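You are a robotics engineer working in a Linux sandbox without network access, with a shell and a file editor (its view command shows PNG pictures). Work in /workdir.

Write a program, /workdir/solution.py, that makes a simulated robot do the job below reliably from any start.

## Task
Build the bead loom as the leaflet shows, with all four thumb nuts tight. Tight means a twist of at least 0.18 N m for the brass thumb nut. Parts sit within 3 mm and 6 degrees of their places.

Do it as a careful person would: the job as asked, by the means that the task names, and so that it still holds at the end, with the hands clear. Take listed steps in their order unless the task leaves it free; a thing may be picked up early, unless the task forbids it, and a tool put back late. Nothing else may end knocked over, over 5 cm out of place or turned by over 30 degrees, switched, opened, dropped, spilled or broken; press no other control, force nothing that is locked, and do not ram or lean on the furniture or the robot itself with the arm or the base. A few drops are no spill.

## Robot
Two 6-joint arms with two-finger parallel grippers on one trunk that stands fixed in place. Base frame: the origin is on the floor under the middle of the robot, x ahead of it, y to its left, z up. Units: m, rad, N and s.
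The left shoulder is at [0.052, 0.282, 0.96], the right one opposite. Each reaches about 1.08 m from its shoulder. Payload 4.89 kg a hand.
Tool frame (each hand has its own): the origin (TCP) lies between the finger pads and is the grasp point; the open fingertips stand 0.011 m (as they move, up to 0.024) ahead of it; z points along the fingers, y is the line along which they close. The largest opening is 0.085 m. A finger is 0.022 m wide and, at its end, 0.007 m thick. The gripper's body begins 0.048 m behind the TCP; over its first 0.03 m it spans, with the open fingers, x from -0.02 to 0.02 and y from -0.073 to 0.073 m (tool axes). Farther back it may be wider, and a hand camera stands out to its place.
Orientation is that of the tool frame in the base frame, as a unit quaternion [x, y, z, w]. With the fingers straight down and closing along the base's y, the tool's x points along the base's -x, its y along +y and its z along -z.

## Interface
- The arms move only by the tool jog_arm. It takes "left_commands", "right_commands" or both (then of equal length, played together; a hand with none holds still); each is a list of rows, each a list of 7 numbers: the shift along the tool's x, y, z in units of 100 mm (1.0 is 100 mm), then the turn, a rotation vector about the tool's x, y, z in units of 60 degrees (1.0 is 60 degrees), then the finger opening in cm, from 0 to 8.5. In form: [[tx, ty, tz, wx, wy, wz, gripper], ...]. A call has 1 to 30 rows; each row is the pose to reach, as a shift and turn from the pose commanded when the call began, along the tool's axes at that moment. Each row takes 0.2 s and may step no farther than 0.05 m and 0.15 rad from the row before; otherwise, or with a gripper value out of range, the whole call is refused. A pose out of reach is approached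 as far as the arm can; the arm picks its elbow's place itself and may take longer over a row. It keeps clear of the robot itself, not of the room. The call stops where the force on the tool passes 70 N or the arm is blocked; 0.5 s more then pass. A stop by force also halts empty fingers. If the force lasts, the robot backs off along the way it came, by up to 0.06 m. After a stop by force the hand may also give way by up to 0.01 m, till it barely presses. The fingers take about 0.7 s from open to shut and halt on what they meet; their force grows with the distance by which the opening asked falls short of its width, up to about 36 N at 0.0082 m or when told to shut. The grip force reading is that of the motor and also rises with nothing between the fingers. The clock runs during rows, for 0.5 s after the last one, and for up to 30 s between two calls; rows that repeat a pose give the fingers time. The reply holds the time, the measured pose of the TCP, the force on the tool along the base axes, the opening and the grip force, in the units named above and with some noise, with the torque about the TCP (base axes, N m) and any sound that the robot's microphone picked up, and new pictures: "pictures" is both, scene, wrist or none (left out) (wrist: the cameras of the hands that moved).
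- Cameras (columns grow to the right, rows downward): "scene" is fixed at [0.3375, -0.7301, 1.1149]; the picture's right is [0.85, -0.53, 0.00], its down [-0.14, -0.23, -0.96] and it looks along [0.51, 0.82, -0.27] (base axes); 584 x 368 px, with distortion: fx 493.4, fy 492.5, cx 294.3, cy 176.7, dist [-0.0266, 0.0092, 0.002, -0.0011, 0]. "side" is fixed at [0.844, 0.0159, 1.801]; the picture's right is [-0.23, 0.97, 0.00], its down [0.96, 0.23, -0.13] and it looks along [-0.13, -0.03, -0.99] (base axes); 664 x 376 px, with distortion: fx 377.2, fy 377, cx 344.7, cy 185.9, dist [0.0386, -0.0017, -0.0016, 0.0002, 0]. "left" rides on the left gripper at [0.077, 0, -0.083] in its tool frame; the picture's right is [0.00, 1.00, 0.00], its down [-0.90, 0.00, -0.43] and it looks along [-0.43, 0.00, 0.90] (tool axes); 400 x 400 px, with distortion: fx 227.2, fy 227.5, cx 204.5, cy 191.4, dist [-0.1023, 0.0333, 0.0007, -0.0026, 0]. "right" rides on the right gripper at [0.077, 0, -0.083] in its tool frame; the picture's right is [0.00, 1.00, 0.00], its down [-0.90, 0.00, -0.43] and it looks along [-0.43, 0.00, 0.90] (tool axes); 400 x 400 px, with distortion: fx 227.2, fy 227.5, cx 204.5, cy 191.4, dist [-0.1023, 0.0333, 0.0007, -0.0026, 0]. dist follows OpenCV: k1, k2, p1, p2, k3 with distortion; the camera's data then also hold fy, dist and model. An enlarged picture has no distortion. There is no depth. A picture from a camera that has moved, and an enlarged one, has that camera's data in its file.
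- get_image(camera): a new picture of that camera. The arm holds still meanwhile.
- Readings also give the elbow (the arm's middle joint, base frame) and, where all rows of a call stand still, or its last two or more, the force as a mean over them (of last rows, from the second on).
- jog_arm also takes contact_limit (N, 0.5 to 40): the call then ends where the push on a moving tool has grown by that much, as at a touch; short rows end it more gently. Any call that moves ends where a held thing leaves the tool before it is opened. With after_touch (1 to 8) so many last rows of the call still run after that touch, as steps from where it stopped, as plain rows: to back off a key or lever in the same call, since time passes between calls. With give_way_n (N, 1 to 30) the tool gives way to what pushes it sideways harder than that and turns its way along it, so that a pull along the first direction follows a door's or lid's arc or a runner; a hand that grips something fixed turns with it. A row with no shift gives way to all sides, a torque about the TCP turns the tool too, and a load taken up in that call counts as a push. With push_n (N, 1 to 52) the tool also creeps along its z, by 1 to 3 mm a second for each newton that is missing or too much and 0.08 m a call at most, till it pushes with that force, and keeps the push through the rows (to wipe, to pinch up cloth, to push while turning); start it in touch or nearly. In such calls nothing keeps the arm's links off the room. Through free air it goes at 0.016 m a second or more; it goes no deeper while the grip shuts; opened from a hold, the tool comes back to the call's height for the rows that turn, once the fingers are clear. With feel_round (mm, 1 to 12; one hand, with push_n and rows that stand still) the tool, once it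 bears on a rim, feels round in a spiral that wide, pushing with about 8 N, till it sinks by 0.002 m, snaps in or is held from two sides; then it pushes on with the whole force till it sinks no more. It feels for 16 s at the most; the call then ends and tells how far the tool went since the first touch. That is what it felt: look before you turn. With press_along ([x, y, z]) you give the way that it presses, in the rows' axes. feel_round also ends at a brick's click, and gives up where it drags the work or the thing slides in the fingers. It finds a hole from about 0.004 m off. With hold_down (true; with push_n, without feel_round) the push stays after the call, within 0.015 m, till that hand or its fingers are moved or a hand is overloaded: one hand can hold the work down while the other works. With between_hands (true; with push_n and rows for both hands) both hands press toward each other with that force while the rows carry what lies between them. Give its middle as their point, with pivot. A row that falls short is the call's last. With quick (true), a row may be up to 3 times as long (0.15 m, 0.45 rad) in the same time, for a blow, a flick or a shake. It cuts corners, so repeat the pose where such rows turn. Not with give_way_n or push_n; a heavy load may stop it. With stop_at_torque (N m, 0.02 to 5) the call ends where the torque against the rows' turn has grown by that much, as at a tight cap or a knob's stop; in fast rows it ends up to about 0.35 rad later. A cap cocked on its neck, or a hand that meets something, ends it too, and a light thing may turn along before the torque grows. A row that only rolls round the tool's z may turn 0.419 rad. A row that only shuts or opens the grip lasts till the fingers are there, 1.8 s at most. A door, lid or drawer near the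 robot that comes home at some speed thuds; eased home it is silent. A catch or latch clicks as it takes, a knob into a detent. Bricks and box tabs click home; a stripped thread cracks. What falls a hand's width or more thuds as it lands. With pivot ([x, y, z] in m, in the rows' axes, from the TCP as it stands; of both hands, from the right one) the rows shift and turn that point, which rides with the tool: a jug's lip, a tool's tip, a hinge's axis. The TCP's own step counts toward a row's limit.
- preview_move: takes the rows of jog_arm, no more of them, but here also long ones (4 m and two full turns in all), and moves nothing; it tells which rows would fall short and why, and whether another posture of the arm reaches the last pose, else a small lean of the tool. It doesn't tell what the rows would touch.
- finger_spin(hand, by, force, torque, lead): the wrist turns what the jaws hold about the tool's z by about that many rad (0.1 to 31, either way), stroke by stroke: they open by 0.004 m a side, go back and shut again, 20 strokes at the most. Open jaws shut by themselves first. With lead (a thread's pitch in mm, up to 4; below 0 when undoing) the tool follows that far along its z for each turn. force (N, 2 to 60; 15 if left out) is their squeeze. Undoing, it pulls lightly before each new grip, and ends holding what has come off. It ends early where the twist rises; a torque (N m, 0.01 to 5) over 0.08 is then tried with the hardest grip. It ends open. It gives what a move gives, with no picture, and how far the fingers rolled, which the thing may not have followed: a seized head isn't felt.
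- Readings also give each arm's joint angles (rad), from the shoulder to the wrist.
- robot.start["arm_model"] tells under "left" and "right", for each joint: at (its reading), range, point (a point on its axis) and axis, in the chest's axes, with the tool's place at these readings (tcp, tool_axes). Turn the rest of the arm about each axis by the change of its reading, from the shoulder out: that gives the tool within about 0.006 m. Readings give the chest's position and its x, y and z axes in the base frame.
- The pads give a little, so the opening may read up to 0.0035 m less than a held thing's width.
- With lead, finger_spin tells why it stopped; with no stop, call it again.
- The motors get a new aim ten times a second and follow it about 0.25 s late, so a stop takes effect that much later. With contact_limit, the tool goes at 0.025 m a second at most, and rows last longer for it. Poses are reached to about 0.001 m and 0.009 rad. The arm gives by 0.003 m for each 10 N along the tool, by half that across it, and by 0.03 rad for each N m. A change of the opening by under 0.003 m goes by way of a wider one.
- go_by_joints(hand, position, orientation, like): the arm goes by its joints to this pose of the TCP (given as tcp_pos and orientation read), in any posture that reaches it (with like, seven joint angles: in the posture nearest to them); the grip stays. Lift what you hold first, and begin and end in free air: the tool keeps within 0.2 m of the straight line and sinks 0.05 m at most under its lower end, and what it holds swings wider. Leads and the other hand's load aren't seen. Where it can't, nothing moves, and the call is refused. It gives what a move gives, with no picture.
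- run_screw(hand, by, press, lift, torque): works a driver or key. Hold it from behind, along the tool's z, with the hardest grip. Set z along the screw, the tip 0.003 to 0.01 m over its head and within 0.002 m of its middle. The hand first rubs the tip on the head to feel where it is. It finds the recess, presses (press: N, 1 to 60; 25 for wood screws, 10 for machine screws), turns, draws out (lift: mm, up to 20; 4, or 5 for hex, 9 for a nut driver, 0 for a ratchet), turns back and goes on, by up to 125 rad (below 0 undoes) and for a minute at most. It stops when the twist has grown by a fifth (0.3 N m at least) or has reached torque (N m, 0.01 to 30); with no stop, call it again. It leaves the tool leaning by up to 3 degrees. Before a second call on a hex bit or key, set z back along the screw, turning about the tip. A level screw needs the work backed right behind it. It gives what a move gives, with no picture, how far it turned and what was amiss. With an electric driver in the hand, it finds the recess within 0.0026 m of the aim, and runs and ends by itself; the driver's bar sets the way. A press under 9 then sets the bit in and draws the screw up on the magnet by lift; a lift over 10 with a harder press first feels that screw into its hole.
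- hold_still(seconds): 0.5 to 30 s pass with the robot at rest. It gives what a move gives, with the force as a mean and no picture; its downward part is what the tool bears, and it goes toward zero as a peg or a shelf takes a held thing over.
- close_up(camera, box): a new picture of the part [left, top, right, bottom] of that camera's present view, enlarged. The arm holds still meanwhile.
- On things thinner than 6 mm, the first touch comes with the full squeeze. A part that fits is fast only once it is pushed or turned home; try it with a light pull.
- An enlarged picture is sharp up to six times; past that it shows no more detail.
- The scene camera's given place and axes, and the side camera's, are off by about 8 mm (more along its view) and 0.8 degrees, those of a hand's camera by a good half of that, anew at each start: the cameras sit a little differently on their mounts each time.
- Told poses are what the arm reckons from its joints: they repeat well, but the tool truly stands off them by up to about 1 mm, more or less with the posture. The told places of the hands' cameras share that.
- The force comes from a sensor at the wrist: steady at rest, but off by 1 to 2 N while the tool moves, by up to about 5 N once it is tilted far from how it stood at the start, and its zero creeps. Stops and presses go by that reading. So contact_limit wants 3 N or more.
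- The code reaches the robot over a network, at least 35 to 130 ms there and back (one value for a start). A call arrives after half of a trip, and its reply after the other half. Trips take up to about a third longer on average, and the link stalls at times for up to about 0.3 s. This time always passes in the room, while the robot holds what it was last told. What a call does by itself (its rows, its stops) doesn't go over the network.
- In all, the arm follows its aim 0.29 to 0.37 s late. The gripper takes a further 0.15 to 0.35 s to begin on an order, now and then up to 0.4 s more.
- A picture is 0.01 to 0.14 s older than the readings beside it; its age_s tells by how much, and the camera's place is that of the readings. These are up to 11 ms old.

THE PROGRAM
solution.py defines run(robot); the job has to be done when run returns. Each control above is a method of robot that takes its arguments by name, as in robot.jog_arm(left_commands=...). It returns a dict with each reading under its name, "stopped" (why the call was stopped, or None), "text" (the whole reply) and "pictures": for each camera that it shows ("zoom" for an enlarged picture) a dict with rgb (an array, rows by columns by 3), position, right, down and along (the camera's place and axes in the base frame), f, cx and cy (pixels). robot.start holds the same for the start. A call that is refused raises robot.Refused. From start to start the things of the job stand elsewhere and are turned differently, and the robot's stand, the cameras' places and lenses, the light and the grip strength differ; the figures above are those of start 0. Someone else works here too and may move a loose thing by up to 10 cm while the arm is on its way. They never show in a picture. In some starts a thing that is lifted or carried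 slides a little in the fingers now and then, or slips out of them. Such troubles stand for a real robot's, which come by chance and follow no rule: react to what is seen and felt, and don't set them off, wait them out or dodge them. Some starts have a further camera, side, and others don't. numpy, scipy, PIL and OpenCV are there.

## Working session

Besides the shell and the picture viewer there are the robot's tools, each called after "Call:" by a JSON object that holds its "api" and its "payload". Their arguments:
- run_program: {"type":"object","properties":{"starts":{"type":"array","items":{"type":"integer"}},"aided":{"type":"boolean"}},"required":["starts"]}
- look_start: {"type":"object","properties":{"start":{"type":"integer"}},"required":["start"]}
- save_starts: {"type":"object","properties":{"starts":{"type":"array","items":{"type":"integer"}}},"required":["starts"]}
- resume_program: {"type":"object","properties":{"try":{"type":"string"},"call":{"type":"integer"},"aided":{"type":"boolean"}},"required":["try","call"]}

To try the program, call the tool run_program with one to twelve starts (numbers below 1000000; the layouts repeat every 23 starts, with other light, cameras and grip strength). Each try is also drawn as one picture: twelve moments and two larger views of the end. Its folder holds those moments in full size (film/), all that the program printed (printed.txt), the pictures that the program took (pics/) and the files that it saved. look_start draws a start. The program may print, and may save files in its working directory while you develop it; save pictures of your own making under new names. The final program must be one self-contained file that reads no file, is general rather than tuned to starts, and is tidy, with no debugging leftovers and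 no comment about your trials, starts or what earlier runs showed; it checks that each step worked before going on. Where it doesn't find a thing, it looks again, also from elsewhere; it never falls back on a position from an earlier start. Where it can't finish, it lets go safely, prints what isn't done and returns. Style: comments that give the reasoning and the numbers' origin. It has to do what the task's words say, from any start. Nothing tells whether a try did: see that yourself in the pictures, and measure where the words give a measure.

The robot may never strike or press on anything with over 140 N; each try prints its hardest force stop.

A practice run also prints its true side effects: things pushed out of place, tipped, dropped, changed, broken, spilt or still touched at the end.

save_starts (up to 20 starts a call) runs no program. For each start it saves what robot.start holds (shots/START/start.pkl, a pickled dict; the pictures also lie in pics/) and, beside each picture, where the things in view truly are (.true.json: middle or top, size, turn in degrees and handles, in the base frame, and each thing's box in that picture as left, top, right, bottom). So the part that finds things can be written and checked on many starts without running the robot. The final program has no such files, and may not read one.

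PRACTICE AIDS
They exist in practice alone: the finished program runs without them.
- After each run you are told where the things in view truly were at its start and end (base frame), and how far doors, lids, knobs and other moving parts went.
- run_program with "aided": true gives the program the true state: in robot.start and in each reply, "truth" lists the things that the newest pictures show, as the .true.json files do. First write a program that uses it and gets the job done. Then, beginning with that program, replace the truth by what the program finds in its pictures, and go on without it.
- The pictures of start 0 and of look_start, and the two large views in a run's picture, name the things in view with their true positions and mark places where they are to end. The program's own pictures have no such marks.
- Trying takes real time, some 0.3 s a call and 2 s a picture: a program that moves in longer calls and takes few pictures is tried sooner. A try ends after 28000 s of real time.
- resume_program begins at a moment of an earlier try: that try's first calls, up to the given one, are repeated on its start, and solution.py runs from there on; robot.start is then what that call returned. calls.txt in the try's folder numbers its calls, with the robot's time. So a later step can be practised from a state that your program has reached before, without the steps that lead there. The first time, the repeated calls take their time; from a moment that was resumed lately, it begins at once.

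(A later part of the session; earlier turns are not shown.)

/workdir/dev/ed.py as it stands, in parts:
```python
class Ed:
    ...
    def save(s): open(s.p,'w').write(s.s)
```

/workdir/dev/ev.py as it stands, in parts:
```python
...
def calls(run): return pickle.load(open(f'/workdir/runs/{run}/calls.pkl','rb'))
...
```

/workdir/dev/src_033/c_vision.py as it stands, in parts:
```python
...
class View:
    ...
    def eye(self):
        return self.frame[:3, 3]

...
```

```bash
cd /workdir && sed -n 108,142p runs/037_start252/calls.txt | tr '\n' ';'; echo; sed -n 34,50p runs/037_start239/calls.txt | tr '\n' ';'; echo; python3 - <<'EOF'
import pickle,glob,numpy as np
for f in sorted(glob.glob('/workdir/runs/0[23]*/calls.pkl')):
    try: c=pickle.load(open(f,'rb'))
    except Exception as e: continue
    out=[]
    for h in ('left','right'):
        E=np.array([r[h+'_elbow'] for n,k,r in c if isinstance(r,dict) and h+'_elbow' in r])
        out.append(f"{h} xmin {E[E[:,0].argmin()].round(2)} |y|max {E[np.abs(E[:,1]).argmax()].round(2)}")
    print(f.split('/')[-2],*out)
EOF
cat > solution.py <<'EOF'
import numpy as np
def run(robot):
    s=robot.start
    for k in s:
        if k.startswith('left') or k=='stopped': print(k,s[k])
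    print(s['text'][:300])
    for c in ('scene','side','left'):
        try: robot.get_image(camera=c)
        except robot.Refused as e: print(e)
EOF
```

```text
108 245.6 s jog_arm;109 248.8 s jog_arm;110 251.3 s jog_arm;111 253.4 s jog_arm;112 255.6 s jog_arm;113 257.4 s jog_arm;114 257.5 s get_image;115 262.1 s jog_arm;116 263.1 s jog_arm;117 264.3 s jog_arm;118 265.4 s jog_arm;119 266.5 s jog_arm;120 267.6 s jog_arm;121 268.6 s jog_arm;122 269.7 s jog_arm;123 270.8 s jog_arm;124 271.9 s jog_arm;125 272.9 s jog_arm;126 274.0 s jog_arm;127 275.1 s jog_arm;128 276.1 s jog_arm;129 277.1 s jog_arm;130 278.2 s jog_arm;131 279.3 s jog_arm;132 280.4 s jog_arm;133 281.4 s jog_arm;134 282.5 s jog_arm;135 283.6 s jog_arm;136 284.6 s jog_arm;137 285.7 s jog_arm;138 286.7 s jog_arm;139 287.8 s jog_arm;140 288.8 s jog_arm;141 289.8 s jog_arm;
34 76.5 s jog_arm;35 77.6 s jog_arm;36 78.8 s jog_arm;37 79.6 s jog_arm;38 80.9 s jog_arm;39 81.7 s jog_arm;40 82.8 s jog_arm;41 84.3 s jog_arm;42 85.1 s jog_arm;43 86.2 s jog_arm;44 87.9 s jog_arm;45 88.8 s jog_arm;46 89.8 s jog_arm;47 91.3 s jog_arm;48 92.1 s jog_arm;49 93.2 s jog_arm;50 94.6 s jog_arm;
020_start6 left xmin [-0.03  0.38  1.37] |y|max [0.24 0.45 1.34] right xmin [-0.03 -0.38  1.37] |y|max [ 0.26 -0.4   1.34]
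021_start8 left xmin [-0.03  0.38  1.37] |y|max [0.24 0.46 1.34] right xmin [-0.03 -0.38  1.37] |y|max [ 0.25 -0.42  1.34]
022_start10 left xmin [-0.03  0.38  1.37] |y|max [0.36 0.45 1.26] right xmin [-0.03 -0.38  1.37] |y|max [ 0.28 -0.45  1.32]
023_start14 left xmin [-0.03  0.38  1.37] |y|max [0.41 0.48 1.19] right xmin [-0.03 -0.38  1.37] |y|max [ 0.36 -0.45  1.26]
023_start15 left xmin [-0.03  0.38  1.37] |y|max [0.34 0.46 1.28] right xmin [-0.03 -0.38  1.37] |y|max [ 0.24 -0.45  1.34]
023_start16 left xmin [-0.03  0.38  1.37] |y|max [0.34 0.44 1.28] right xmin [-0.03 -0.38  1.37] |y|max [ 0.24 -0.45  1.34]
023_start18 left xmin [-0.03  0.38  1.37] |y|max [0.24 0.45 1.34] right xmin [-0.03 -0.38  1.37] |y|max [ 0.3  -0.46  1.31]
024_start14 left xmin [-0.03  0.38  1.37] |y|max [0.24 0.47 1.34] right xmin [-0.03 -0.38  1.37] |y|max [ 0.4  -0.49  1.2 ]
025_start14 left xmin [-0.03  0.38  1.37] |y|max [0.24 0.46 1.34] right xmin [-0.03 -0.38  1.37] |y|max [ 0.41 -0.52  1.18]
026_start15 left xmin [-0.03  0.38  1.37] |y|max [0.24 0.43 1.34] right xmin [-0.03 -0.38  1.37] |y|max [ 0.24 -0.45  1.34]
027_start16 left xmin [-0.03  0.38  1.37] |y|max [0.28 0.43 1.32] right xmin [-0.03 -0.38  1.37] |y|max [ 0.28 -0.44  1.32]
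028_start15 left xmin [-0.03  0.38  1.37] |y|max [0.24 0.43 1.34] right xmin [-0.03 -0.38  1.37] |y|max [ 0.24 -0.45  1.34]
029_start60 left xmin [-0.03  0.38  1.37] |y|max [0.3  0.51 1.3 ] right xmin [-0.03 -0.38  1.37] |y|max [ 0.32 -0.42  1.29]
029_start61 left xmin [-0.03  0.38  1.37] |y|max [0.43 0.47 1.17] right xmin [-0.03 -0.38  1.37] |y|max [ 0.24 -0.45  1.34]
029_start62 left xmin [-0.03  0.38  1.37] |y|max [0.33 0.44 1.28] right xmin [-0.03 -0.38  1.37] |y|max [ 0.28 -0.44  1.32]
029_start64 left xmin [-0.03  0.38  1.37] |y|max [0.28 0.44 1.32] right xmin [-0.03 -0.38  1.37] |y|max [ 0.31 -0.46  1.3 ]
029_start65 left xmin [-0.03  0.38  1.37] |y|max [0.24 0.43 1.34] right xmin [-0.03 -0.38  1.37] |y|max [ 0.32 -0.46  1.29]
034_start49 left xmin [-0.03  0.38  1.37] |y|max [0.29 0.44 1.32] right xmin [-0.03 -0.38  1.37] |y|max [ 0.29 -0.43  1.32]
034_start52 left xmin [-0.03  0.38  1.37] |y|max [0.34 0.5  1.27] right xmin [-0.03 -0.38  1.37] |y|max [ 0.35 -0.43  1.27]
034_start53 left xmin [-0.04  0.38  1.37] |y|max [0.37 0.48 1.25] right xmin [-0.03 -0.38  1.37] |y|max [ 0.32 -0.43  1.29]
034_start55 left xmin [-0.05  0.38  1.37] |y|max [0.46 0.52 1.08] right xmin [-0.03 -0.38  1.37] |y|max [ 0.29 -0.42  1.32]
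034_start58 left xmin [-0.05  0.38  1.37] |y|max [0.34 0.48 1.28] right xmin [-0.03 -0.38  1.37] |y|max [ 0.39 -0.45  1.22]
034_start59 left xmin [-0.03  0.38  1.37] |y|max [0.35 0.54 1.25] right xmin [-0.03 -0.38  1.37] |y|max [ 0.34 -0.42  1.28]
```

Call:
{"api": "resume_program", "payload": {"try": "037_start252", "call": 141, "aided": true}}

```text
start 252: the program ran to its end; ended at 290 s after 3 calls; force stops 0; side effects: none; picture: runs/038_start252/film.png
truly, at the start (base frame, m): bead loom base middle [0.925, -0.025, 0.792], turned -90.0 degrees; teal bead dish middle [0.767, 0.003, 0.759], turned 1.0 degrees; notched loom side middle [0.86, 0.165, 0.775], turned 0.0 degrees; loom cap rail middle [0.86, -0.215, 0.762], turned 0.0 degrees; warp roller middle [0.935, 0.284, 0.766], turned -90.0 degrees; coil bar middle [0.935, -0.331, 0.766], turned -90.0 degrees; notched loom side middle [0.945, 0.377, 0.765], turned -2.0 degrees; loom cap rail middle [0.86, -0.265, 0.762], turned 0.0 degrees; warp roller middle [0.8, 0.284, 0.766], turned -90.0 degrees; coil bar middle [0.8, -0.331, 0.766], turned -90.0 degrees; brass thumb nut middle [0.679, -0.154, 0.747], turned 96.0 degrees; brass thumb nut middle [0.752, -0.402, 0.747], turned -10.0 degrees; brass thumb nut middle [0.687, 0.173, 0.751], turned -23.0 degrees; brass thumb nut middle [0.687, -0.318, 0.751], turned -116.0 degrees
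truly, at the end (base frame, m): bead loom base middle [0.804, -0.017, 0.792], turned -89.0 degrees; teal bead dish middle [0.804, -0.016, 0.776], turned -89.0 degrees; notched loom side middle [0.845, -0.016, 0.792], turned -90.0 degrees; loom cap rail middle [0.86, -0.215, 0.762], turned 0.0 degrees; warp roller middle [0.935, 0.284, 0.766], turned -90.0 degrees; coil bar middle [0.935, -0.331, 0.766], turned -90.0 degrees; notched loom side middle [0.945, 0.377, 0.765], turned -2.0 degrees; loom cap rail middle [0.86, -0.265, 0.762], turned 0.0 degrees; warp roller middle [0.8, 0.284, 0.766], turned -90.0 degrees; coil bar middle [0.8, -0.331, 0.766], turned -90.0 degrees; brass thumb nut middle [0.679, -0.154, 0.747], turned 96.0 degrees; brass thumb nut middle [0.752, -0.402, 0.747], turned -10.0 degrees; brass thumb nut middle [0.687, 0.173, 0.751], turned -23.0 degrees; brass thumb nut middle [0.687, -0.318, 0.751], turned -117.0 degrees
stopped stopped in row 2 (left hand): the arm was blocked (forearm on something outside); the commanded pose is now the measured one
left_tcp_pos [0.8533, 0.3229, 1.0649]
left_orientation [0.927, 0.291, -0.106, 0.211]
left_contact_force [0.9, 0.6, 0.0]
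left_torque [-0.07, 0.12, -0.06]
left_grip_width 0.0659
left_grip_force 0.1
left_joint angles [-0.182, 0.827, 0.002, 0.618, 1.272, 1.124, -2.754]
left_elbow [0.369, 0.4701, 1.248]
left joints allow a turn about the tool's z of [0.175, -5.76]
t: 289.8
left_tcp_pos: [0.8533, 0.3229, 1.0649]
left_orientation: [0.927, 0.291, -0.106, 0.211]
left_contact_force: [0.9, 0.6, 0.0]
left_torque: [-0.07, 0.12, -0.06]
left_grip_width: 0.0659
left_grip_force: 0.1
left_joint angles: [-0.182, 0.827, 0.002, 0.618, 1.272, 1.124, -2.754]
left_elbow: [0.369
```

```bash
cd /workdir && ls runs/038_start252/pics | tail -8; for s in 037_start252 037_start239 035_start22 034_start55 037_start469; do for c in side scene; do [ -f runs/$s/pics/000_$c.json ] && python3 -c "
import json;d=json.load(open('runs/$s/pics/000_$c.json'));print('$s $c',d['position'],d['along'])"; done; done; python3 - <<'EOF'
from PIL import Image
import glob
fs=sorted(glob.glob('/workdir/runs/038_start252/pics/*.png'))[-3:]+['/workdir/runs/037_start239/pics/000_side.png']
print(fs)
W=Image.new('RGB',(1400,820))
for i,f in enumerate(fs):
    W.paste(Image.open(f),((i%2)*700,(i//2)*410))
W.save('/workdir/dev/wall.png')
EOF
```

```text
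171_scene.json
171_scene.png
172_side.json
172_side.png
173_left.json
173_left.png
037_start252 side [0.634, 0.3313, 1.7875] [0.1647, -0.293, -0.9418]
037_start252 scene [0.1221, -0.6174, 1.1273] [0.7145, 0.6309, -0.3023]
037_start239 side [0.6024, -0.0345, 1.7782] [0.1509, 0.0712, -0.986]
037_start239 scene [0.2594, -0.5114, 1.2631] [0.5662, 0.6718, -0.4776]
035_start22 side [0.6273, 0.2163, 1.825] [0.1555, -0.1783, -0.9716]
035_start22 scene [0.1301, -0.6407, 1.0955] [0.7031, 0.6566, -0.2731]
034_start55 side [0.652, 0.1983, 1.8474] [0.0833, -0.1227, -0.9889]
034_start55 scene [0.2744, -0.6485, 1.1274] [0.5502, 0.781, -0.2955]
037_start469 side [0.5661, 0.1664, 1.812] [0.1771, -0.0834, -0.9807]
037_start469 scene [-0.0067, -1.2238, 1.5516] [0.4644, 0.7816, -0.4165]
['/workdir/runs/038_start252/pics/171_scene.png', '/workdir/runs/038_start252/pics/172_side.png', '/workdir/runs/038_start252/pics/173_left.png', '/workdir/runs/037_start239/pics/000_side.png']
```

View /workdir/dev/wall.png

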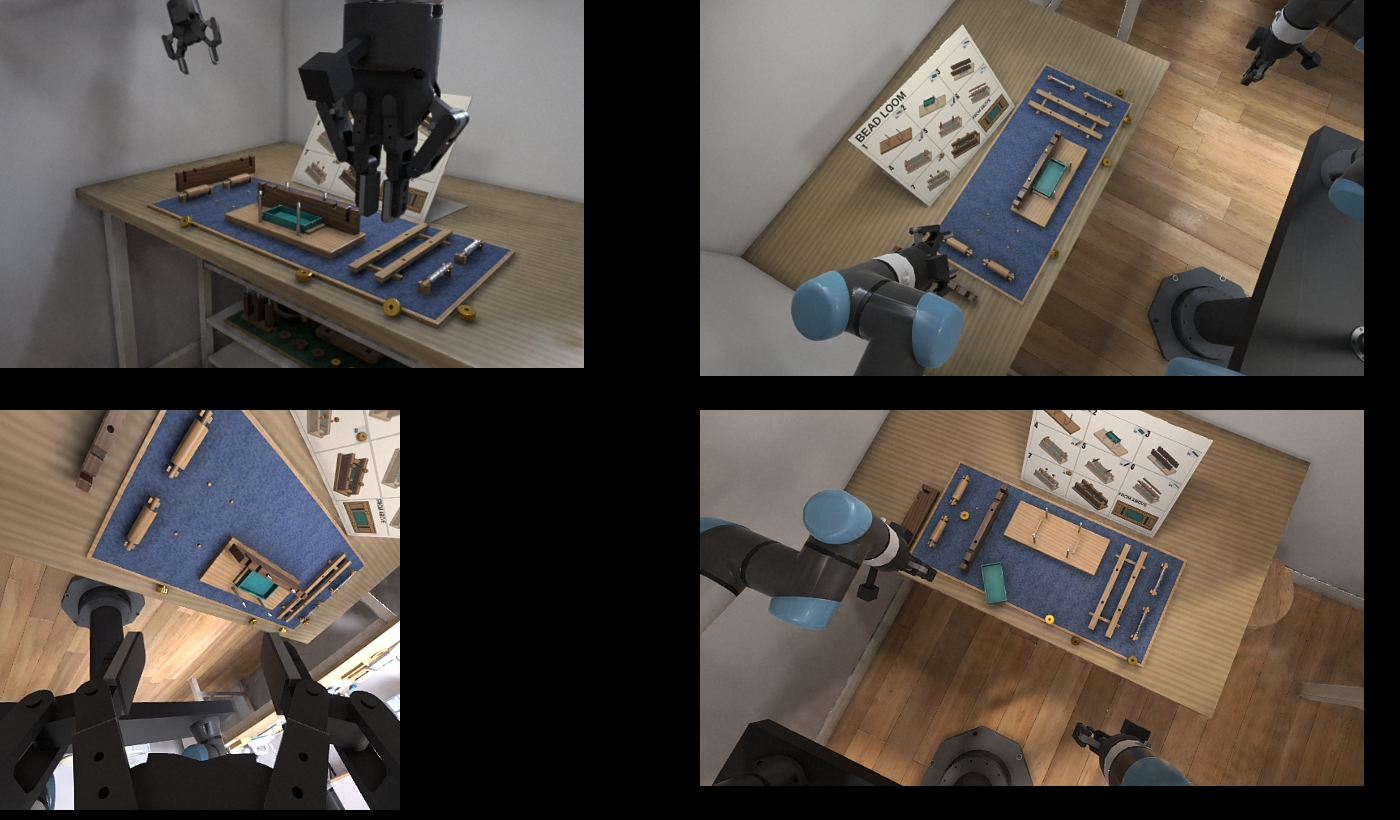

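```bash
cd /workdir && cp dev/solution_035.py solution.py && cat src/g_plan.py
```

```text
# ---------------------------------------------------------------- planning
# How a part is gripped from above, in mm: its width between the pads, then the choices, the preferred one
# first: the openings, the offsets along its length, and how far the fingertips reach below its middle.
GRASPS = {
    DISH: (56, (75, 67), (0, 15, -15, 28, -28), (6, 3)),
    SIDE: (16, (40, 27), (0, 12, -12, 25, -25), (0, -10)),
    RAIL: (16, (36, 27), (0, 12, -12, 25, -25), (2.5,)),
    ROLLER: (21.6, (40, 32), (0, 8, -8), (7,)),
    COIL: (12.8, (32, 24), (0, 8, -8), (5, 3.5)),
    NUT: (25.6, (42, 35), (0,), (2, -1)),
}
LYING_SIDE = (50, (66, 58), (45, -45, 60, -60), (4, -3.5))  # off its middle, which the other hand needs
HAND_LEANS = (0, 0.15, -0.15, 0.3, -0.3, 0.45, -0.45, 0.65, -0.65)
STEEPEST = 0.95  # rad of lean; the arm's wrist then comes down to 6 cm above the TCP
RELEASE = 10 * MM  # how much the fingers open to let go
TRAVEL = 97 * MM  # above the felt: 8 mm over a nut on the finished loom
NO_PLAN = (np.inf, None)

# A cost, the tool's pose on the part, the part's width there, and the opening to approach with.
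Grip = namedtuple("Grip", "cost frame width opening")
# An arm's tool poses for taking a part and for setting it down.
Transfer = namedtuple("Transfer", "arm part grip pick drop")


def by_cost(options):
    return sorted(options, key=lambda option: option[0])


def make_grips(spots, width, openings, lean):
    """Grips with the fingertips at (cost, frame) spots. A lean about the closing axis gains reach or room."""
    return [Grip(cost + 0.3 * rank + 1.5 * abs(lean), spot @ spin(Y, lean) @ DOWN @ shift(z=-fingertip(width * MM)),
                 width * MM, opening * MM) for cost, spot in spots for rank, opening in enumerate(openings)]


def face_grips(shape, face, width, openings, offsets, depths, leans):
    """Grips from the side of a part that the z axis of `face` points to."""
    found, underside = [], -apply(inverse(face), shape.corners)[:, 2].min() / MM
    for lean in leans:
        # A corner of the 22 mm wide fingers dips as they lean; it stays 1.5 mm above the part's underside.
        levels = dict.fromkeys(min(depth, underside - 1.5 - 11 * abs(np.sin(lean))) for depth in depths)
        spots = [(0.01 * abs(offset) + 0.4 * rank, face @ shift(offset * MM, 0, -depth * MM))
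                 for offset in offsets for rank, depth in enumerate(levels)]
        found += make_grips(spots, width, openings, lean)
    return found


@lru_cache(maxsize=None)
def grips(shape):
    """The ways to hold an upright part, the best first."""
    if shape is BASE:  # by a stud, with the pads facing the middle, so that they bear its weight squarely
        spots = [(0, shift(x * MM, y * MM, 38 * MM) @ spin(Z, heading((x, y)) + np.pi / 2 + flip))
                 for (x, y), flip in itertools.product(STUDS, (0, np.pi))]
        return by_cost(grip for lean in HAND_LEANS for grip in make_grips(spots, 6, (30,), lean))
    return by_cost(face_grips(shape, np.eye(4), *GRASPS[shape], HAND_LEANS))


@lru_cache(maxsize=None)
def awkward_grips(shape, depth=8):
    """Ways to take a part out of a tight corner, whichever way up: narrow, shallow and anywhere along it."""
    found, round_bar = [], shape in (ROLLER, COIL)
    offsets = np.unique(np.linspace(-1, 1, 9) * (24 if round_bar else max(0, shape.high[0] / MM - 13)))
    for roll in (0,) if round_bar else np.arange(4) * np.pi / 2:
        _, width, height = np.ptp(apply(spin(X, roll), shape.corners), axis=0) / MM
        found += face_grips(shape, spin(X, roll), width, (width + 11, width + 6), offsets,
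                            (2 if round_bar else depth - height / 2,), (0, 0.3, -0.3, 0.6, -0.6))
    return found


@lru_cache(maxsize=None)
def likenesses(shape):
    """The turns that leave a part looking the same."""
    count = {NUT: 24, BASE: 1}.get(shape, 2)
    rolls = np.linspace(-0.75, 0.75, 7) if shape in (ROLLER, COIL) else (0,)
    return [spin(Z, 2 * np.pi * k / count) @ spin(X, roll) for k in range(count) for roll in rolls]


def motion(shape, old, new):
    """The motion that takes a part from one pose to another, without a turn about an axis that it is round about."""
    axis = {NUT: 2, ROLLER: 0, COIL: 0}.get(shape)
    if axis is None:
        return new @ inverse(old)
    before, after = old[:3, axis], new[:3, axis]
    return pose(new[:3, 3], turn_between(before, after * np.sign(before @ after))) @ pose(-old[:3, 3])


def tilt(frame):
    return angle_between(frame[:3, 2], Z)


def roll_of(grip):
    """The roll about its length that puts a part with the face up that a grip holds it from."""
    return np.arctan2(*-grip.frame[1:3, 2])


class Site:
    """What is known of the work place, and the plans that follow from it."""

    def __init__(self, bench, arms):
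        self.bench, self.arms = bench, arms
        self.base, self.filled, self.loose = None, (), []
        self.tried = []  # the grips used since a part was last fitted or moved as planned

    @property
    def loom(self):
        return Thing(make_loom(self.filled), self.base.frame)

    @property
    def pieces(self):
        return [self.base, *(Thing(PLACES[index].shape, self.slot(index)) for index in self.filled)]

    def slot(self, index):
        return self.base.frame @ PLACES[index].frame

    def fill(self, index):
        self.filled, self.tried = (*self.filled, index), []

    def unfill(self, index):
        self.filled = tuple(other for other in self.filled if other != index)

    def things(self, without=None):
        """All that is in the way, but for one part."""
        loom = [] if without is self.base else [self.loom]
        return [*self.bench.fixed, *loom, *(part for part in self.loose if part is not without)]

    def raised(self, tool, shape=None, grip=None):
        """The tool pose raised, where needed, until the hand and a held part are at travel height."""
        boxes = np.concatenate([make_hand(width).solids for width in (0, 50)])
        lowest = tool[2, 3] + np.min(boxes * tool[2, :3], axis=1).sum(axis=1).min()
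        if shape is not None:
            lowest = min(lowest, apply(tool @ inverse(grip.frame), shape.corners)[:, 2].min())
        height = max([self.bench.frame[2, 3] + TRAVEL, *(part.summit + 8 * MM for part in self.loose)])
        return shift(z=max(0, height - lowest)) @ tool

    def standoff(self, pick, opening):
        """How far back along the fingers the open hand is clear of everything by 4 mm, as is its way down to there."""
        hand, things = make_hand(round(opening / MM)), self.things()
        for back in np.arange(5, 150, 4) * MM:
            poses = (shift(z=rise * MM) @ pick @ shift(z=-back) for rise in (0, 10, 20, 40))
            if all(Thing(hand, tool).room(things, 5 * MM) > 4 * MM for tool in poses):
                break
        return back

    def ranked(self, choices):
        """Grips by cost, with those that resemble a failed one put back, so that attempts differ."""
        def doubt(grip):
            return sum(0.4 * (grip.opening == other.opening) + 0.4 * (gap(grip.frame, other.frame)[0] < 5 * MM)
                       for other in self.tried if other.width == grip.width)

        return by_cost(grip._replace(cost=grip.cost + doubt(grip)) for grip in choices)

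    def best_tool(self, arm, part, frame, grip, opening, bound=np.inf):
        """Cost and pose of the best way for an arm to have this grip on a part that stands at `frame`."""
        shape, options = part.shape, []
        for likeness in likenesses(shape):
            tool = frame @ likeness @ grip.frame
            lean = angle_between(tool[:3, 2], -Z)
            if lean > STEEPEST:
                continue
            lifted = self.raised(tool, *(() if shape is BASE else (shape, grip)))
            spare = arm.spare(tool, lifted, self.raised(tool @ shift(z=-0.035)))  # the last: drawn back from the part
            if spare > 2 * MM:
                options.append((2 * lean ** 2 + max(0, 0.6 - spare / 0.02) + 0.1 * abs(arm.posture(tool)[1]), tool))
        best, others = (bound, None), self.things(without=part)
        for cost, tool in by_cost(options):
            if cost >= best[0]:
                break
            shut, opened = (Thing(make_hand(round(width / MM)), tool) for width in (grip.width, opening))
            # Shut fingers reach lower, and may come nearer: that touch is from above, where it is felt in time.
            if shut.room(others, 2 * MM) > 1.4 * MM:
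                room = opened.room([*others, Thing(shape, tool @ inverse(grip.frame))], 4 * MM)
                cost += 1 - room / (4 * MM)
                if room > 1.4 * MM and cost < best[0]:
                    best = (cost, tool)
        return best if best[1] is not None else NO_PLAN

    def plan(self, part, goal, bound=np.inf, upright=False):
        """Cost and details of the best transfer of a part to a goal, if there is one that costs less than `bound`."""
        best = (bound, None)
        for grip, arm in itertools.product(self.ranked(grips(part.shape)), self.arms):
            left = best[0] - grip.cost
            if left <= 0:
                break
            if upright and angle_between(grip.frame[:3, 2], -Z) > 0.01:
                continue
            cost, pick = self.best_tool(arm, part, part.frame, grip, grip.opening, left)
            if pick is not None:
                more, drop = self.best_tool(arm, part, goal, grip, grip.width + RELEASE, left - cost)
                if drop is not None:
                    best = (grip.cost + cost + more, Transfer(arm, part, grip, pick, drop))
        return best if best[1] is not None else NO_PLAN

    def plan_fitting(self, part, index, bound=np.inf):
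        """A nut is screwed on by rolling the tool, so it must lie flat and be held along its axis."""
        if tilt(part.frame) > (0.1 if part.shape is NUT else 0.6):
            return NO_PLAN
        return self.plan(part, self.slot(index), bound, upright=part.shape is NUT)

    def free_spots(self, part, near, reserved=(), roll=0.0):
        """Level places on the felt or on the table beside it with room for the fingers round a part, nearest first."""
        shape, bench, stance = part.shape, self.bench, spin(X, roll)
        others = [thing for thing in (*self.things(without=part), *reserved) if thing not in (bench.board, bench.table)]
        others += [Thing(make_margin(other.shape), other.frame) for other in self.loose if other is not part]
        crowd = cKDTree(np.concatenate([apply(thing.frame, thing.shape.skin)[:, :2] for thing in others]))
        # The fingers need 22 mm at the middle of its long sides, or all round a nut; 10 mm do elsewhere.
        probes = np.unique(np.round(apply(stance, shape.skin) * [1, 1, 0], 3), axis=0)
        needed = np.where(np.abs(probes[:, 0]) < 25 * MM, 22 * MM, 10 * MM)
        turns = [spin(Z, k * np.pi / 2) for k in range(4 if abs(np.sin(roll)) > 0.1 else 1 if shape is NUT else 2)]
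        cells = itertools.product(np.arange(-0.14, 0.11, 0.01), np.arange(-0.5, 0.51, 0.02), turns)
        frames = [bench.frame @ shift(x, y) @ yaw for x, y, yaw in cells]
        for frame in sorted(frames, key=lambda frame: np.linalg.norm(frame[:3, 3] - near)):
            outline = apply(frame @ stance, shape.corners + 8 * MM * np.sign(shape.corners))
            ground = bench.ground(np.vstack([outline, apply(frame @ stance, make_margin(shape).corners)]))
            if (ground[:len(outline)] == ground.max()).all() and bench.on_table(outline).all():
                if (crowd.query(apply(frame, probes)[:, :2], distance_upper_bound=0.03)[0] > needed).all():
                    yield at_height(frame @ stance, ground[0] - apply(stance, shape.corners)[:, 2].min())

    def takes(self, part, frame, choices):
        """Costs and transfers, as yet without a drop, for the grips by which a part at this pose can be taken."""
        for grip, arm in itertools.product(self.ranked(choices), self.arms):
            cost, pick = self.best_tool(arm, part, frame, grip, grip.opening)
            if pick is not None:
                yield grip.cost + cost, Transfer(arm, part, grip, pick, None)

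    def plan_parking(self, part, index=None, reserved=()):
        """A transfer to a free spot; with `index`, to one from which the part can then go into that place."""
        take = next(self.takes(part, part.frame, grips(part.shape)), None)
        for spot in self.free_spots(part, part.position, reserved) if take else ():
            if index is not None:
                actual, part.frame = part.frame, spot
                onward = self.plan_fitting(part, index, bound=3)[1]
                part.frame = actual
                if onward is None:
                    continue
            if transfer := self.plan(part, spot, bound=max(4, take[0] + 2))[1]:
                return transfer
        return None

    def plan_rescue(self, part, reserved=()):
        """A transfer by any grip at all to a free spot nearer to the robot, from which a proper grip can follow."""
        near = part.position - 0.08 * self.bench.frame[:3, 0]
        for _, transfer in by_cost(self.takes(part, part.frame, awkward_grips(part.shape)))[:10]:
            spots = self.free_spots(part, near, reserved, roll_of(transfer.grip))
            if (drop := self.plan_drop(transfer, spots)) is not None:
                return transfer._replace(drop=drop)
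        return None

    def plan_turning(self, part):
        """A transfer that rolls a part which has fallen the wrong way up toward upright."""
        if part.shape is NUT:
            # From its back on to its rim, the hand leaning 0.92 rad one way and then 0.65 rad the other. The
            # fingertips reach 4.4 mm past its axis: enough to hold the low wheel, yet clear of the ground at the end.
            choices = face_grips(NUT, spin(X, np.pi), *GRASPS[NUT][:2], offsets=(-4.4,), depths=(5,), leans=(0.92,))
        else:
            # It is let go on one edge, tilted by 0.8 rad, which is well past the 0.5 rad at which a rail tips over.
            choices = awkward_grips(part.shape, depth=5)
        for _, transfer in by_cost(self.takes(part, part.frame, choices))[:10]:
            if part.shape is NUT:
                spots = (shift(z=MM) @ spot for spot in self.free_spots(part, part.position, roll=np.pi / 2)
                         if any(self.takes(part, spot, grips(NUT))))
            else:
                roll = abs(roll_of(transfer.grip)) - 0.8
                spots = (shift(z=4 * MM) @ spot for spot in self.free_spots(part, part.position, roll=roll))
            if (drop := self.plan_drop(transfer, spots)) is not None:
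                return transfer._replace(drop=drop)
        return None

    def plan_nudge(self, part):
        """A transfer that slides a part, under the shut fingertips, to where there is room to grip it."""
        shape, others = part.shape, self.things(without=part)
        top = at_height(pose(part.position, tidy_axes(ROLLER, part.frame[:3, :3])), part.top(part.position[None])[0])
        touches = []
        for lean, yaw in itertools.product(HAND_LEANS, np.arange(4) * np.pi / 2):
            spot = inverse(part.frame) @ top @ shift(z=(3 + 11 * abs(lean)) * MM) @ spin(Z, yaw)
            touches += make_grips([(0, spot)], 0, (0,), lean)
        ways = [X, -X] + [Y, -Y] * (shape is not SIDE or tilt(part.frame) > 1)  # a standing side would tip over
        squeeze = min(part.room(others), 0) - 1.5 * MM
        for length, way in itertools.product((15, 30, 50, 80), ways):
            steps = [pose(unit(top[:3, :3] @ way * [1, 1, 0]) * step * MM) for step in range(5, length + 1, 5)]
            path = [Thing(shape, step @ part.frame) for step in steps]
            if (self.bench.on_table(path[-1].position) and all(moved.room(others) > squeeze for moved in path)
                    and any(self.takes(part, path[-1].frame, awkward_grips(shape)))):
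                for _, transfer in by_cost(self.takes(part, part.frame, touches)):
                    drop = steps[-1] @ transfer.pick
                    if transfer.arm.spare(drop) > 2 * MM and Thing(make_hand(0), drop).room(others) > 2 * MM:
                        return transfer._replace(drop=drop)
        return None

    def plan_drop(self, held, goals):
        """The tool pose that sets down a held part at the first of the goals that its arm and grip allow."""
        for goal in goals:
            drop = self.best_tool(held.arm, held.part, goal, held.grip, held.grip.width + RELEASE)[1]
            if drop is not None:
                return drop
        return None

    def plan_hand_over(self, part):
        """For a side that lies flat: the giver's transfer to a pose in the air, and the taker's from there.

        No single hand can stand it up: the one that spans its height has a finger under it when it is upright.
        So it is rolled by 45 degrees, and the two hands meet on it, each leaning toward its own shoulder.
        """
        best, upright = NO_PLAN, grips(SIDE)[0]
        meetings = [(apply(self.bench.frame, (-0.1, y, 0.14)), aside, flip) for y in np.arange(-0.3, 0.31, 0.1)
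                    for aside in (0, 0.35, -0.35) for flip in likenesses(SIDE)]
        choices = [grip for flip in likenesses(SIDE)
                   for grip in face_grips(SIDE, spin(X, -np.pi / 2) @ flip, *LYING_SIDE, leans=(0,))]
        for (giver, taker), first in itertools.product((self.arms, self.arms[::-1]), self.ranked(choices)):
            cost, pick = self.best_tool(giver, part, part.frame, first, first.opening)
            for point, aside, flip in meetings if first.cost + cost < best[0] else ():
                # The taker grips 20 mm to the other side of the middle, which leaves 25 mm between the hands.
                second = upright._replace(frame=shift(-0.02 * np.sign(first.frame[0, 3])) @ flip @ upright.frame)
                toward = turn(aside * Z) @ unit(np.cross(Z, point)) * np.sign(taker.shoulder[1])
                top, face = unit(Z + toward), unit(Z - toward)
                meeting = pose(point, np.column_stack([np.cross(face, top), face, top]))
                give, take = meeting @ first.frame, meeting @ second.frame
                blind = take[:3, 0] @ (give - take)[:3, 3] > 0  # the giver's hand is before the taker's camera
                total = (first.cost + cost + abs(point[1]) + 0.5 * abs(aside) + 0.3 * blind
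                         + 0.2 * (abs(giver.posture(give)[1]) + abs(taker.posture(take)[1])))
                if total < best[0] and min(giver.spare(give), taker.spare(take)) > 0.01:
                    giving, taking = Transfer(giver, part, first, pick, give), Transfer(taker, part, second, take, None)
                    best = (total, (giving, taking))
        return best[1]

    def sweep(self, goal):
        """The room that the base takes on its way to a goal."""
        start, yaw = self.base.frame, turn_vector(goal @ inverse(self.base.frame))[2]
        return [Thing(BASE, pose((1 - t) * start[:3, 3] + t * goal[:3, 3], turn(t * yaw * Z) @ start[:3, :3]))
                for t in (1, 0.5, 0.1)]

    def blockers(self, goal):
        sweep = self.sweep(goal)
        return [part for part in self.loose if part.room(sweep) < 10 * MM]

    def best_stand(self):
        """Where the base should stand, so that for each part one arm reaches both it and the far studs from above.

        The studs take a side with the TCP 143 mm over the felt; the racks leave room from y = -22 to 34 mm.
        """
        def shortfall(arm, point):
            return max(0, 0.6 - arm.posture(pose(point) @ DOWN)[0] / 0.01)

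        def strain(frame):
            rows = [apply(frame, (0, y * MM, 0.143)) for y in (-40, 40)]
            at_loom = np.array([max(shortfall(arm, row) for row in rows) for arm in self.arms])
            return 0.5 * (at_parts + at_loom).min(axis=1).sum()

        at_parts = np.array([[shortfall(arm, part.position + 0.12 * Z) for arm in self.arms] for part in self.loose])
        along = np.sign(self.base.frame[:3, 0] @ self.bench.frame[:3, 1]) * np.pi / 2
        best = (strain(self.base.frame), None)
        for x, y in itertools.product(np.arange(-0.105, 0.07, 0.01), np.arange(-0.022, 0.035, 0.014)):
            goal = self.bench.frame @ shift(x, y) @ spin(Z, along)
            cost = 1 + strain(goal) + 3 * gap(self.base.frame, goal)[0] + 5 * abs(y)
            if cost < best[0]:
                best = min(best, (cost + 0.4 * len(self.blockers(goal)), goal), key=lambda option: option[0])
        return best[1]
```

```bash
cd /workdir && python3 - <<'EOF'
import pickle,numpy as np,glob
np.set_printoptions(precision=3,suppress=True,linewidth=160)
s=pickle.load(open(sorted(glob.glob('shots/*/start.pkl'))[0],'rb'))
for h in ('left','right'):
    m=s['arm_model'][h]
    for k,v in m.items(): print(h,k,np.array(v).round(3).tolist())
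    print(s[h+'_elbow'],s['chest position'])
print(sorted(int(f.split('/')[1]) for f in glob.glob('shots/*/start.pkl')))
EOF
sed -n 1,60p src/d_search.py
```

```text
left at [0.061, 0.145, 0.0, 1.725, 1.87, 1.571, 0.061]
left range [[-2.967, 2.967], [-1.658, 1.955], [0.0, 0.0], [0.035, 2.862], [-1.152, 4.765], [-2.967, 2.967], [-3.054, 3.054]]
left point [[0.06, 0.42, 0.0], [0.052, 0.282, 0.0], [0.052, 0.282, 0.0], [0.121, 0.409, 0.42], [0.495, 0.386, 0.305], [0.487, 0.26, 0.305], [0.587, 0.253, 0.205]]
left axis [[0.0, 0.0, -1.0], [0.061, 0.998, 0.0], [0.0, 0.0, 0.0], [0.061, 0.998, 0.0], [-0.061, -0.998, 0.0], [0.998, -0.061, 0.0], [-0.0, 0.0, 1.0]]


# ---------------------------------------------------------------- finding things
class Plan:
    """A plan view: a grid about the origin of a level frame, filled in from pictures."""

    def __init__(self, frame, half_size, cell):
        self.frame, self.cell = frame, cell
        x, y = np.meshgrid(*(np.arange(-half, half + cell / 2, cell) for half in half_size))
        self.points = apply(frame, np.stack([x, y, 0 * x], axis=-1))

    def gather(self, views, pictures, masks, height):
        """The mean of what the pictures show this high above each cell."""
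        total, count = 0, 0
        for view, picture, mask in zip(views, pictures, masks):
            pixels = view.project(self.points + np.multiply.outer(height, Z))
            total, count = total + view.sample(picture * mask, pixels), count + view.sample(mask, pixels)
        return total / np.maximum(count, 1)

    def rectangles(self, image, size, halo, count, allowed=1):
        """Scores and frames of the rectangles that best fill with the image and have none around them."""
        half = np.array(size) / 2
        ticks = np.arange(-(reach := int(np.hypot(*(half + halo)) / self.cell)), reach + 1) * self.cell
        offsets = np.stack([*np.meshgrid(ticks, ticks), np.zeros((len(ticks),) * 2)], axis=-1)
        yaws = np.linspace(0, np.pi, 4 * int(0.4 * half[0] / self.cell) if size[0] > size[1] else 1, False)
        scores = []
        for yaw in yaws:
            outside = (np.abs(offsets @ turn(yaw * Z))[..., :2] - half).max(axis=2)
            inner, ring = np.clip(0.5 - outside / self.cell, 0, 1), (outside > self.cell / 2) & (outside < halo)
            kernel = np.float32(inner / inner.sum() - ring / ring.sum())
            scores.append(cv2.filter2D(image, -1, kernel, borderType=cv2.BORDER_REPLICATE))
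        score, best = np.max(scores, axis=0) * allowed, np.argmax(scores, axis=0)
        found = []
        for _ in range(count):
            cell = np.unravel_index(score.argmax(), score.shape)
            frame = pose(self.points[cell], self.frame[:3, :3] @ turn(yaws[best[cell]] * Z))
            found.append((score[cell], frame))
            score[(np.abs(apply(inverse(frame), self.points)[..., :2]) < half + halo).all(axis=2)] = 0
        return found


def find_board(views, heights):
    """The board, with its x pointing away from the robot, from the patch of felt; None if there is none."""
    plan, masks = Plan(shift(x=0.6), (0.7, 1.1), 0.01), [view.uncovered([]) for view in views]
    felt = [np.clip((view.blueness - np.percentile(view.blueness, 20) - 0.3) / 0.15, 0, 1) for view in views]
    options = []
    for height in heights:
        (score, frame), = plan.rectangles(plan.gather(views, felt, masks, height), (0.703, 0.314), 0.04, 1)
        options.append((score, shift(z=height) @ frame @ spin(Z, np.pi / 2)))
    score, frame = max(options, key=lambda option: option[0])
    board = Thing(BOARD, frame if frame[:2, 0] @ frame[:2, 3] > 0 else frame @ spin(Z, np.pi))
    board.support = score
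    return board if score > 0.15 else None


# How a part can lie: its roll about its length, the outline and the height of its top, and the height of
# its origin (mm; for rails and bars between lying in the rack and lying on the felt).
STANCES = {
    BASE: [(0, (280, 114), PLATE, 0)],
    SIDE: [(0, (260, 16), 48, 25), (np.pi / 2, (260, 50), 16, 8)],Traceback (most recent call last):
  File "<stdin>", line 6, in <module>
numpy._core._exceptions._UFuncOutputCastingError: Cannot cast ufunc 'multiply' output from dtype('float64') to dtype('bool') with casting rule 'same_kind'
```

```bash
cd /workdir && sed -n 26,36p runs/037_start239/calls.txt | tr '\n' ';'; cat > solution.py <<'EOF'
import numpy as np
def run(robot):
    s=robot.start
    for k in s:
        if k.startswith('left') or k=='stopped': print(k,s[k])
EOF
cat > dev/fk.py <<'EOF'
import pickle,numpy as np,glob
from scipy.spatial.transform import Rotation as R
np.set_printoptions(precision=3,suppress=True,linewidth=160)
def points(start,q,h='left'):
    m=start['arm_model'][h]; P=np.array(m['point'],float); A=np.array(m['axis'],float); T=np.eye(4); out=[]
    for p,a,d in zip(P,A,np.array(q)-m['at']):
        out.append(T[:3,:3]@p+T[:3,3]+start['chest position'])
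        M=np.eye(4); M[:3,:3]=R.from_rotvec(a*d).as_matrix(); M[:3,3]=p-M[:3,:3]@p; T=T@M
    out.append(T[:3,:3]@np.array(m['tcp'])+T[:3,3]+start['chest position'])
    return np.array(out)
if __name__=='__main__':
    for f in sorted(glob.glob('/workdir/runs/0[123]*/calls.pkl')):
        try: c=pickle.load(open(f,'rb'))
        except Exception: continue
        st=c[0][2]
        B=[t for n,k,r in c if isinstance(r,dict) for t in r.get('truth') or [] if 'board' in t['name']]
        if not B: continue
        b=B[0]; yaw=np.radians(b['yaw']); n=np.array([-np.cos(yaw),-np.sin(yaw),0])
        ys=[((points(st,r['left_joint angles'])[4]-b['centre'])@n,i,r['left_joint angles'][0]) for i,(nm,k,r) in enumerate(c) if isinstance(r,dict) and 'left_joint angles' in r]
        print(f.split('/')[-2],'board',b['centre'][:2],'max %.3f at call %d pan %.2f'%max(ys))
    print(points(st,[-0.182, 0.827, 0.002, 0.618, 1.272, 1.124, -2.754]))
EOF
python3 dev/fk.py
```

```text
26 62.2 s jog_arm;27 65.9 s jog_arm;28 65.9 s close_up;29 67.1 s jog_arm;30 68.6 s jog_arm;31 70.6 s jog_arm;32 71.8 s jog_arm;33 75.7 s jog_arm;34 76.5 s jog_arm;35 77.6 s jog_arm;36 78.8 s jog_arm;014_start18 board [0.81, 0.025] max 0.316 at call 0 pan 0.18
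014_start3 board [0.81, 0.025] max 0.286 at call 0 pan 0.24
014_start6 board [0.81, 0.075] max 0.299 at call 0 pan 0.07
015_start18 board [0.81, 0.025] max 0.494 at call 55 pan -0.20
015_start2 board [0.626, 0.52] max 0.471 at call 0 pan -1.31
015_start3 board [0.81, 0.025] max 0.482 at call 26 pan -0.34
015_start6 board [0.81, 0.075] max 0.511 at call 70 pan -0.30
016_start13 board [0.86, 0.125] max 0.538 at call 136 pan -0.40
016_start3 board [0.81, 0.025] max 0.493 at call 402 pan -0.19
016_start7 board [0.86, 0.025] max 0.522 at call 53 pan -0.22
016_start9 board [0.86, 0.075] max 0.560 at call 63 pan -0.40
017_start0 board [0.81, 0.025] max 0.493 at call 339 pan -0.19
017_start11 board [0.86, 0.075] max 0.510 at call 79 pan -0.32
017_start12 board [0.86, 0.025] max 0.520 at call 105 pan -0.24
017_start17 board [0.81, 0.075] max 0.519 at call 69 pan -0.35
017_start2 board [0.626, 0.52] max 0.471 at call 0 pan -1.31
017_start5 board [0.86, -0.025] max 0.532 at call 234 pan -0.35
018_start0 board [0.81, 0.025] max 0.482 at call 26 pan -0.34
018_start1 board [0.857, 0.031] max 0.522 at call 65 pan -0.23
018_start4 board [0.81, 0.125] max 0.503 at call 37 pan -0.37
019_start10 board [0.86, -0.025] max 0.534 at call 99 pan -0.14
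019_start6 board [0.81, 0.075] max 0.513 at call 67 pan -0.30
019_start8 board [0.81, 0.075] max 0.508 at call 73 pan -0.30
020_start6 board [0.81, 0.075] max 0.440 at call 1 pan -0.19
021_start8 board [0.81, 0.075] max 0.483 at call 37 pan -0.27
022_start10 board [0.86, -0.025] max 0.532 at call 11 pan -0.34
023_start14 board [0.81, 0.125] max 0.473 at call 201 pan -0.34
023_start15 board [0.81, -0.025] max 0.532 at call 211 pan -0.34
023_start16 board [0.81, -0.025] max 0.532 at call 205 pan -0.34
023_start18 board [0.81, 0.025] max 0.492 at call 681 pan -0.19
024_start14 board [0.81, 0.125] max 0.472 at call 36 pan -0.34
025_start14 board [0.81, 0.125] max 0.430 at call 3 pan -0.26
026_start15 board [0.81, -0.025] max 0.532 at call 18 pan -0.34
027_start16 board [0.81, -0.025] max 0.531 at call 34 pan -0.34
028_start15 board [0.81, -0.025] max 0.532 at call 18 pan -0.34
029_start60 board [0.81, 0.125] max 0.481 at call 234 pan -0.38
029_start61 board [0.81, -0.025] max 0.548 at call 144 pan -0.15
029_start62 board [0.81, -0.025] max 0.532 at call 65 pan -0.35
029_start64 board [0.81, 0.025] max 0.482 at call 38 pan -0.34
029_start65 board [0.81, -0.025] max 0.533 at call 20 pan -0.35
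034_start49 board [0.81, 0.025] max 0.482 at call 26 pan -0.34
034_start52 board [0.81, 0.075] max 0.512 at call 67 pan -0.29
034_start53 board [0.86, 0.025] max 0.523 at call 53 pan -0.22
034_start55 board [0.86, 0.075] max 0.537 at call 91 pan -0.25
034_start58 board [0.86, 0.025] max 0.521 at call 33 pan -0.24
034_start59 board [0.86, 0.125] max 0.537 at call 207 pan -0.40
[[0.06  0.42  0.96 ]
 [0.085 0.284 0.96 ]
 [0.085 0.284 0.96 ]
 [0.369 0.47  1.248]
 [0.751 0.54  1.297]
 [0.774 0.415 1.297]
 [0.864 0.388 1.191]
 [0.853 0.323 1.065]]
```

Call:
{"api": "resume_program", "payload": {"try": "037_start239", "call": 38, "aided": true}}

```text
start 239: the program ran to its end; ended at 81 s after 0 calls; force stops 0; side effects: loom dish is still touched; picture: runs/039_start239/film.png
truly, at the start (base frame, m): bead loom base middle [0.925, 0.075, 0.792], turned -90.0 degrees; teal bead dish middle [0.734, 0.177, 0.759], turned 35.0 degrees; notched loom side middle [0.86, 0.265, 0.775], turned 0.0 degrees; loom cap rail middle [0.86, -0.115, 0.762], turned 0.0 degrees; warp roller middle [0.935, 0.384, 0.766], turned -90.0 degrees; coil bar middle [0.935, -0.231, 0.766], turned -90.0 degrees; notched loom side middle [0.781, 0.466, 0.748], turned -180.0 degrees; loom cap rail middle [0.86, -0.165, 0.762], turned 0.0 degrees; warp roller middle [0.8, 0.384, 0.766], turned -90.0 degrees; coil bar middle [0.8, -0.231, 0.766], turned -90.0 degrees; brass thumb nut middle [0.874, 0.339, 0.757], turned 111.0 degrees; brass thumb nut middle [0.686, -0.093, 0.751], turned -98.0 degrees; brass thumb nut middle [0.701, -0.25, 0.757], turned -162.0 degrees; brass thumb nut middle [0.707, -0.004, 0.757], turned -115.0 degrees; blue bead board middle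 [0.86, 0.075, 0.753], turned -90.0 degrees
truly, at the end (base frame, m): bead loom base middle [0.925, 0.075, 0.792], turned -90.0 degrees; teal bead dish middle [0.729, 0.562, 0.857], turned -1.0 degrees; notched loom side middle [0.86, 0.265, 0.775], turned 0.0 degrees; loom cap rail middle [0.86, -0.115, 0.762], turned 0.0 degrees; warp roller middle [0.935, 0.384, 0.766], turned -90.0 degrees; coil bar middle [0.935, -0.231, 0.766], turned -90.0 degrees; notched loom side middle [0.781, 0.466, 0.748], turned -180.0 degrees; loom cap rail middle [0.86, -0.165, 0.762], turned 0.0 degrees; warp roller middle [0.8, 0.384, 0.766], turned -90.0 degrees; coil bar middle [0.8, -0.231, 0.766], turned -90.0 degrees; brass thumb nut middle [0.874, 0.339, 0.757], turned 111.0 degrees; brass thumb nut middle [0.686, -0.093, 0.751], turned -98.0 degrees; brass thumb nut middle [0.701, -0.25, 0.757], turned -162.0 degrees; brass thumb nut middle [0.707, -0.004, 0.757], turned -115.0 degrees
stopped stopped in row 2 (left hand): the arm was blocked (forearm on something outside); the commanded pose is now the measured one
left_tcp_pos [0.7295, 0.5623, 0.8712]
left_orientation [0.004, 1.0, 0.002, -0.001]
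left_contact_force [0.0, -0.1, -1.1]
left_torque [0.02, -0.01, -0.01]
left_grip_width 0.056
left_grip_force 24.8
left_joint angles [-0.407, 0.588, 0.0, 1.522, 2.11, 1.573, -0.415]
left_elbow [0.2802, 0.507, 1.3132]
left joints allow a turn about the tool's z of [2.618, -3.316]
```

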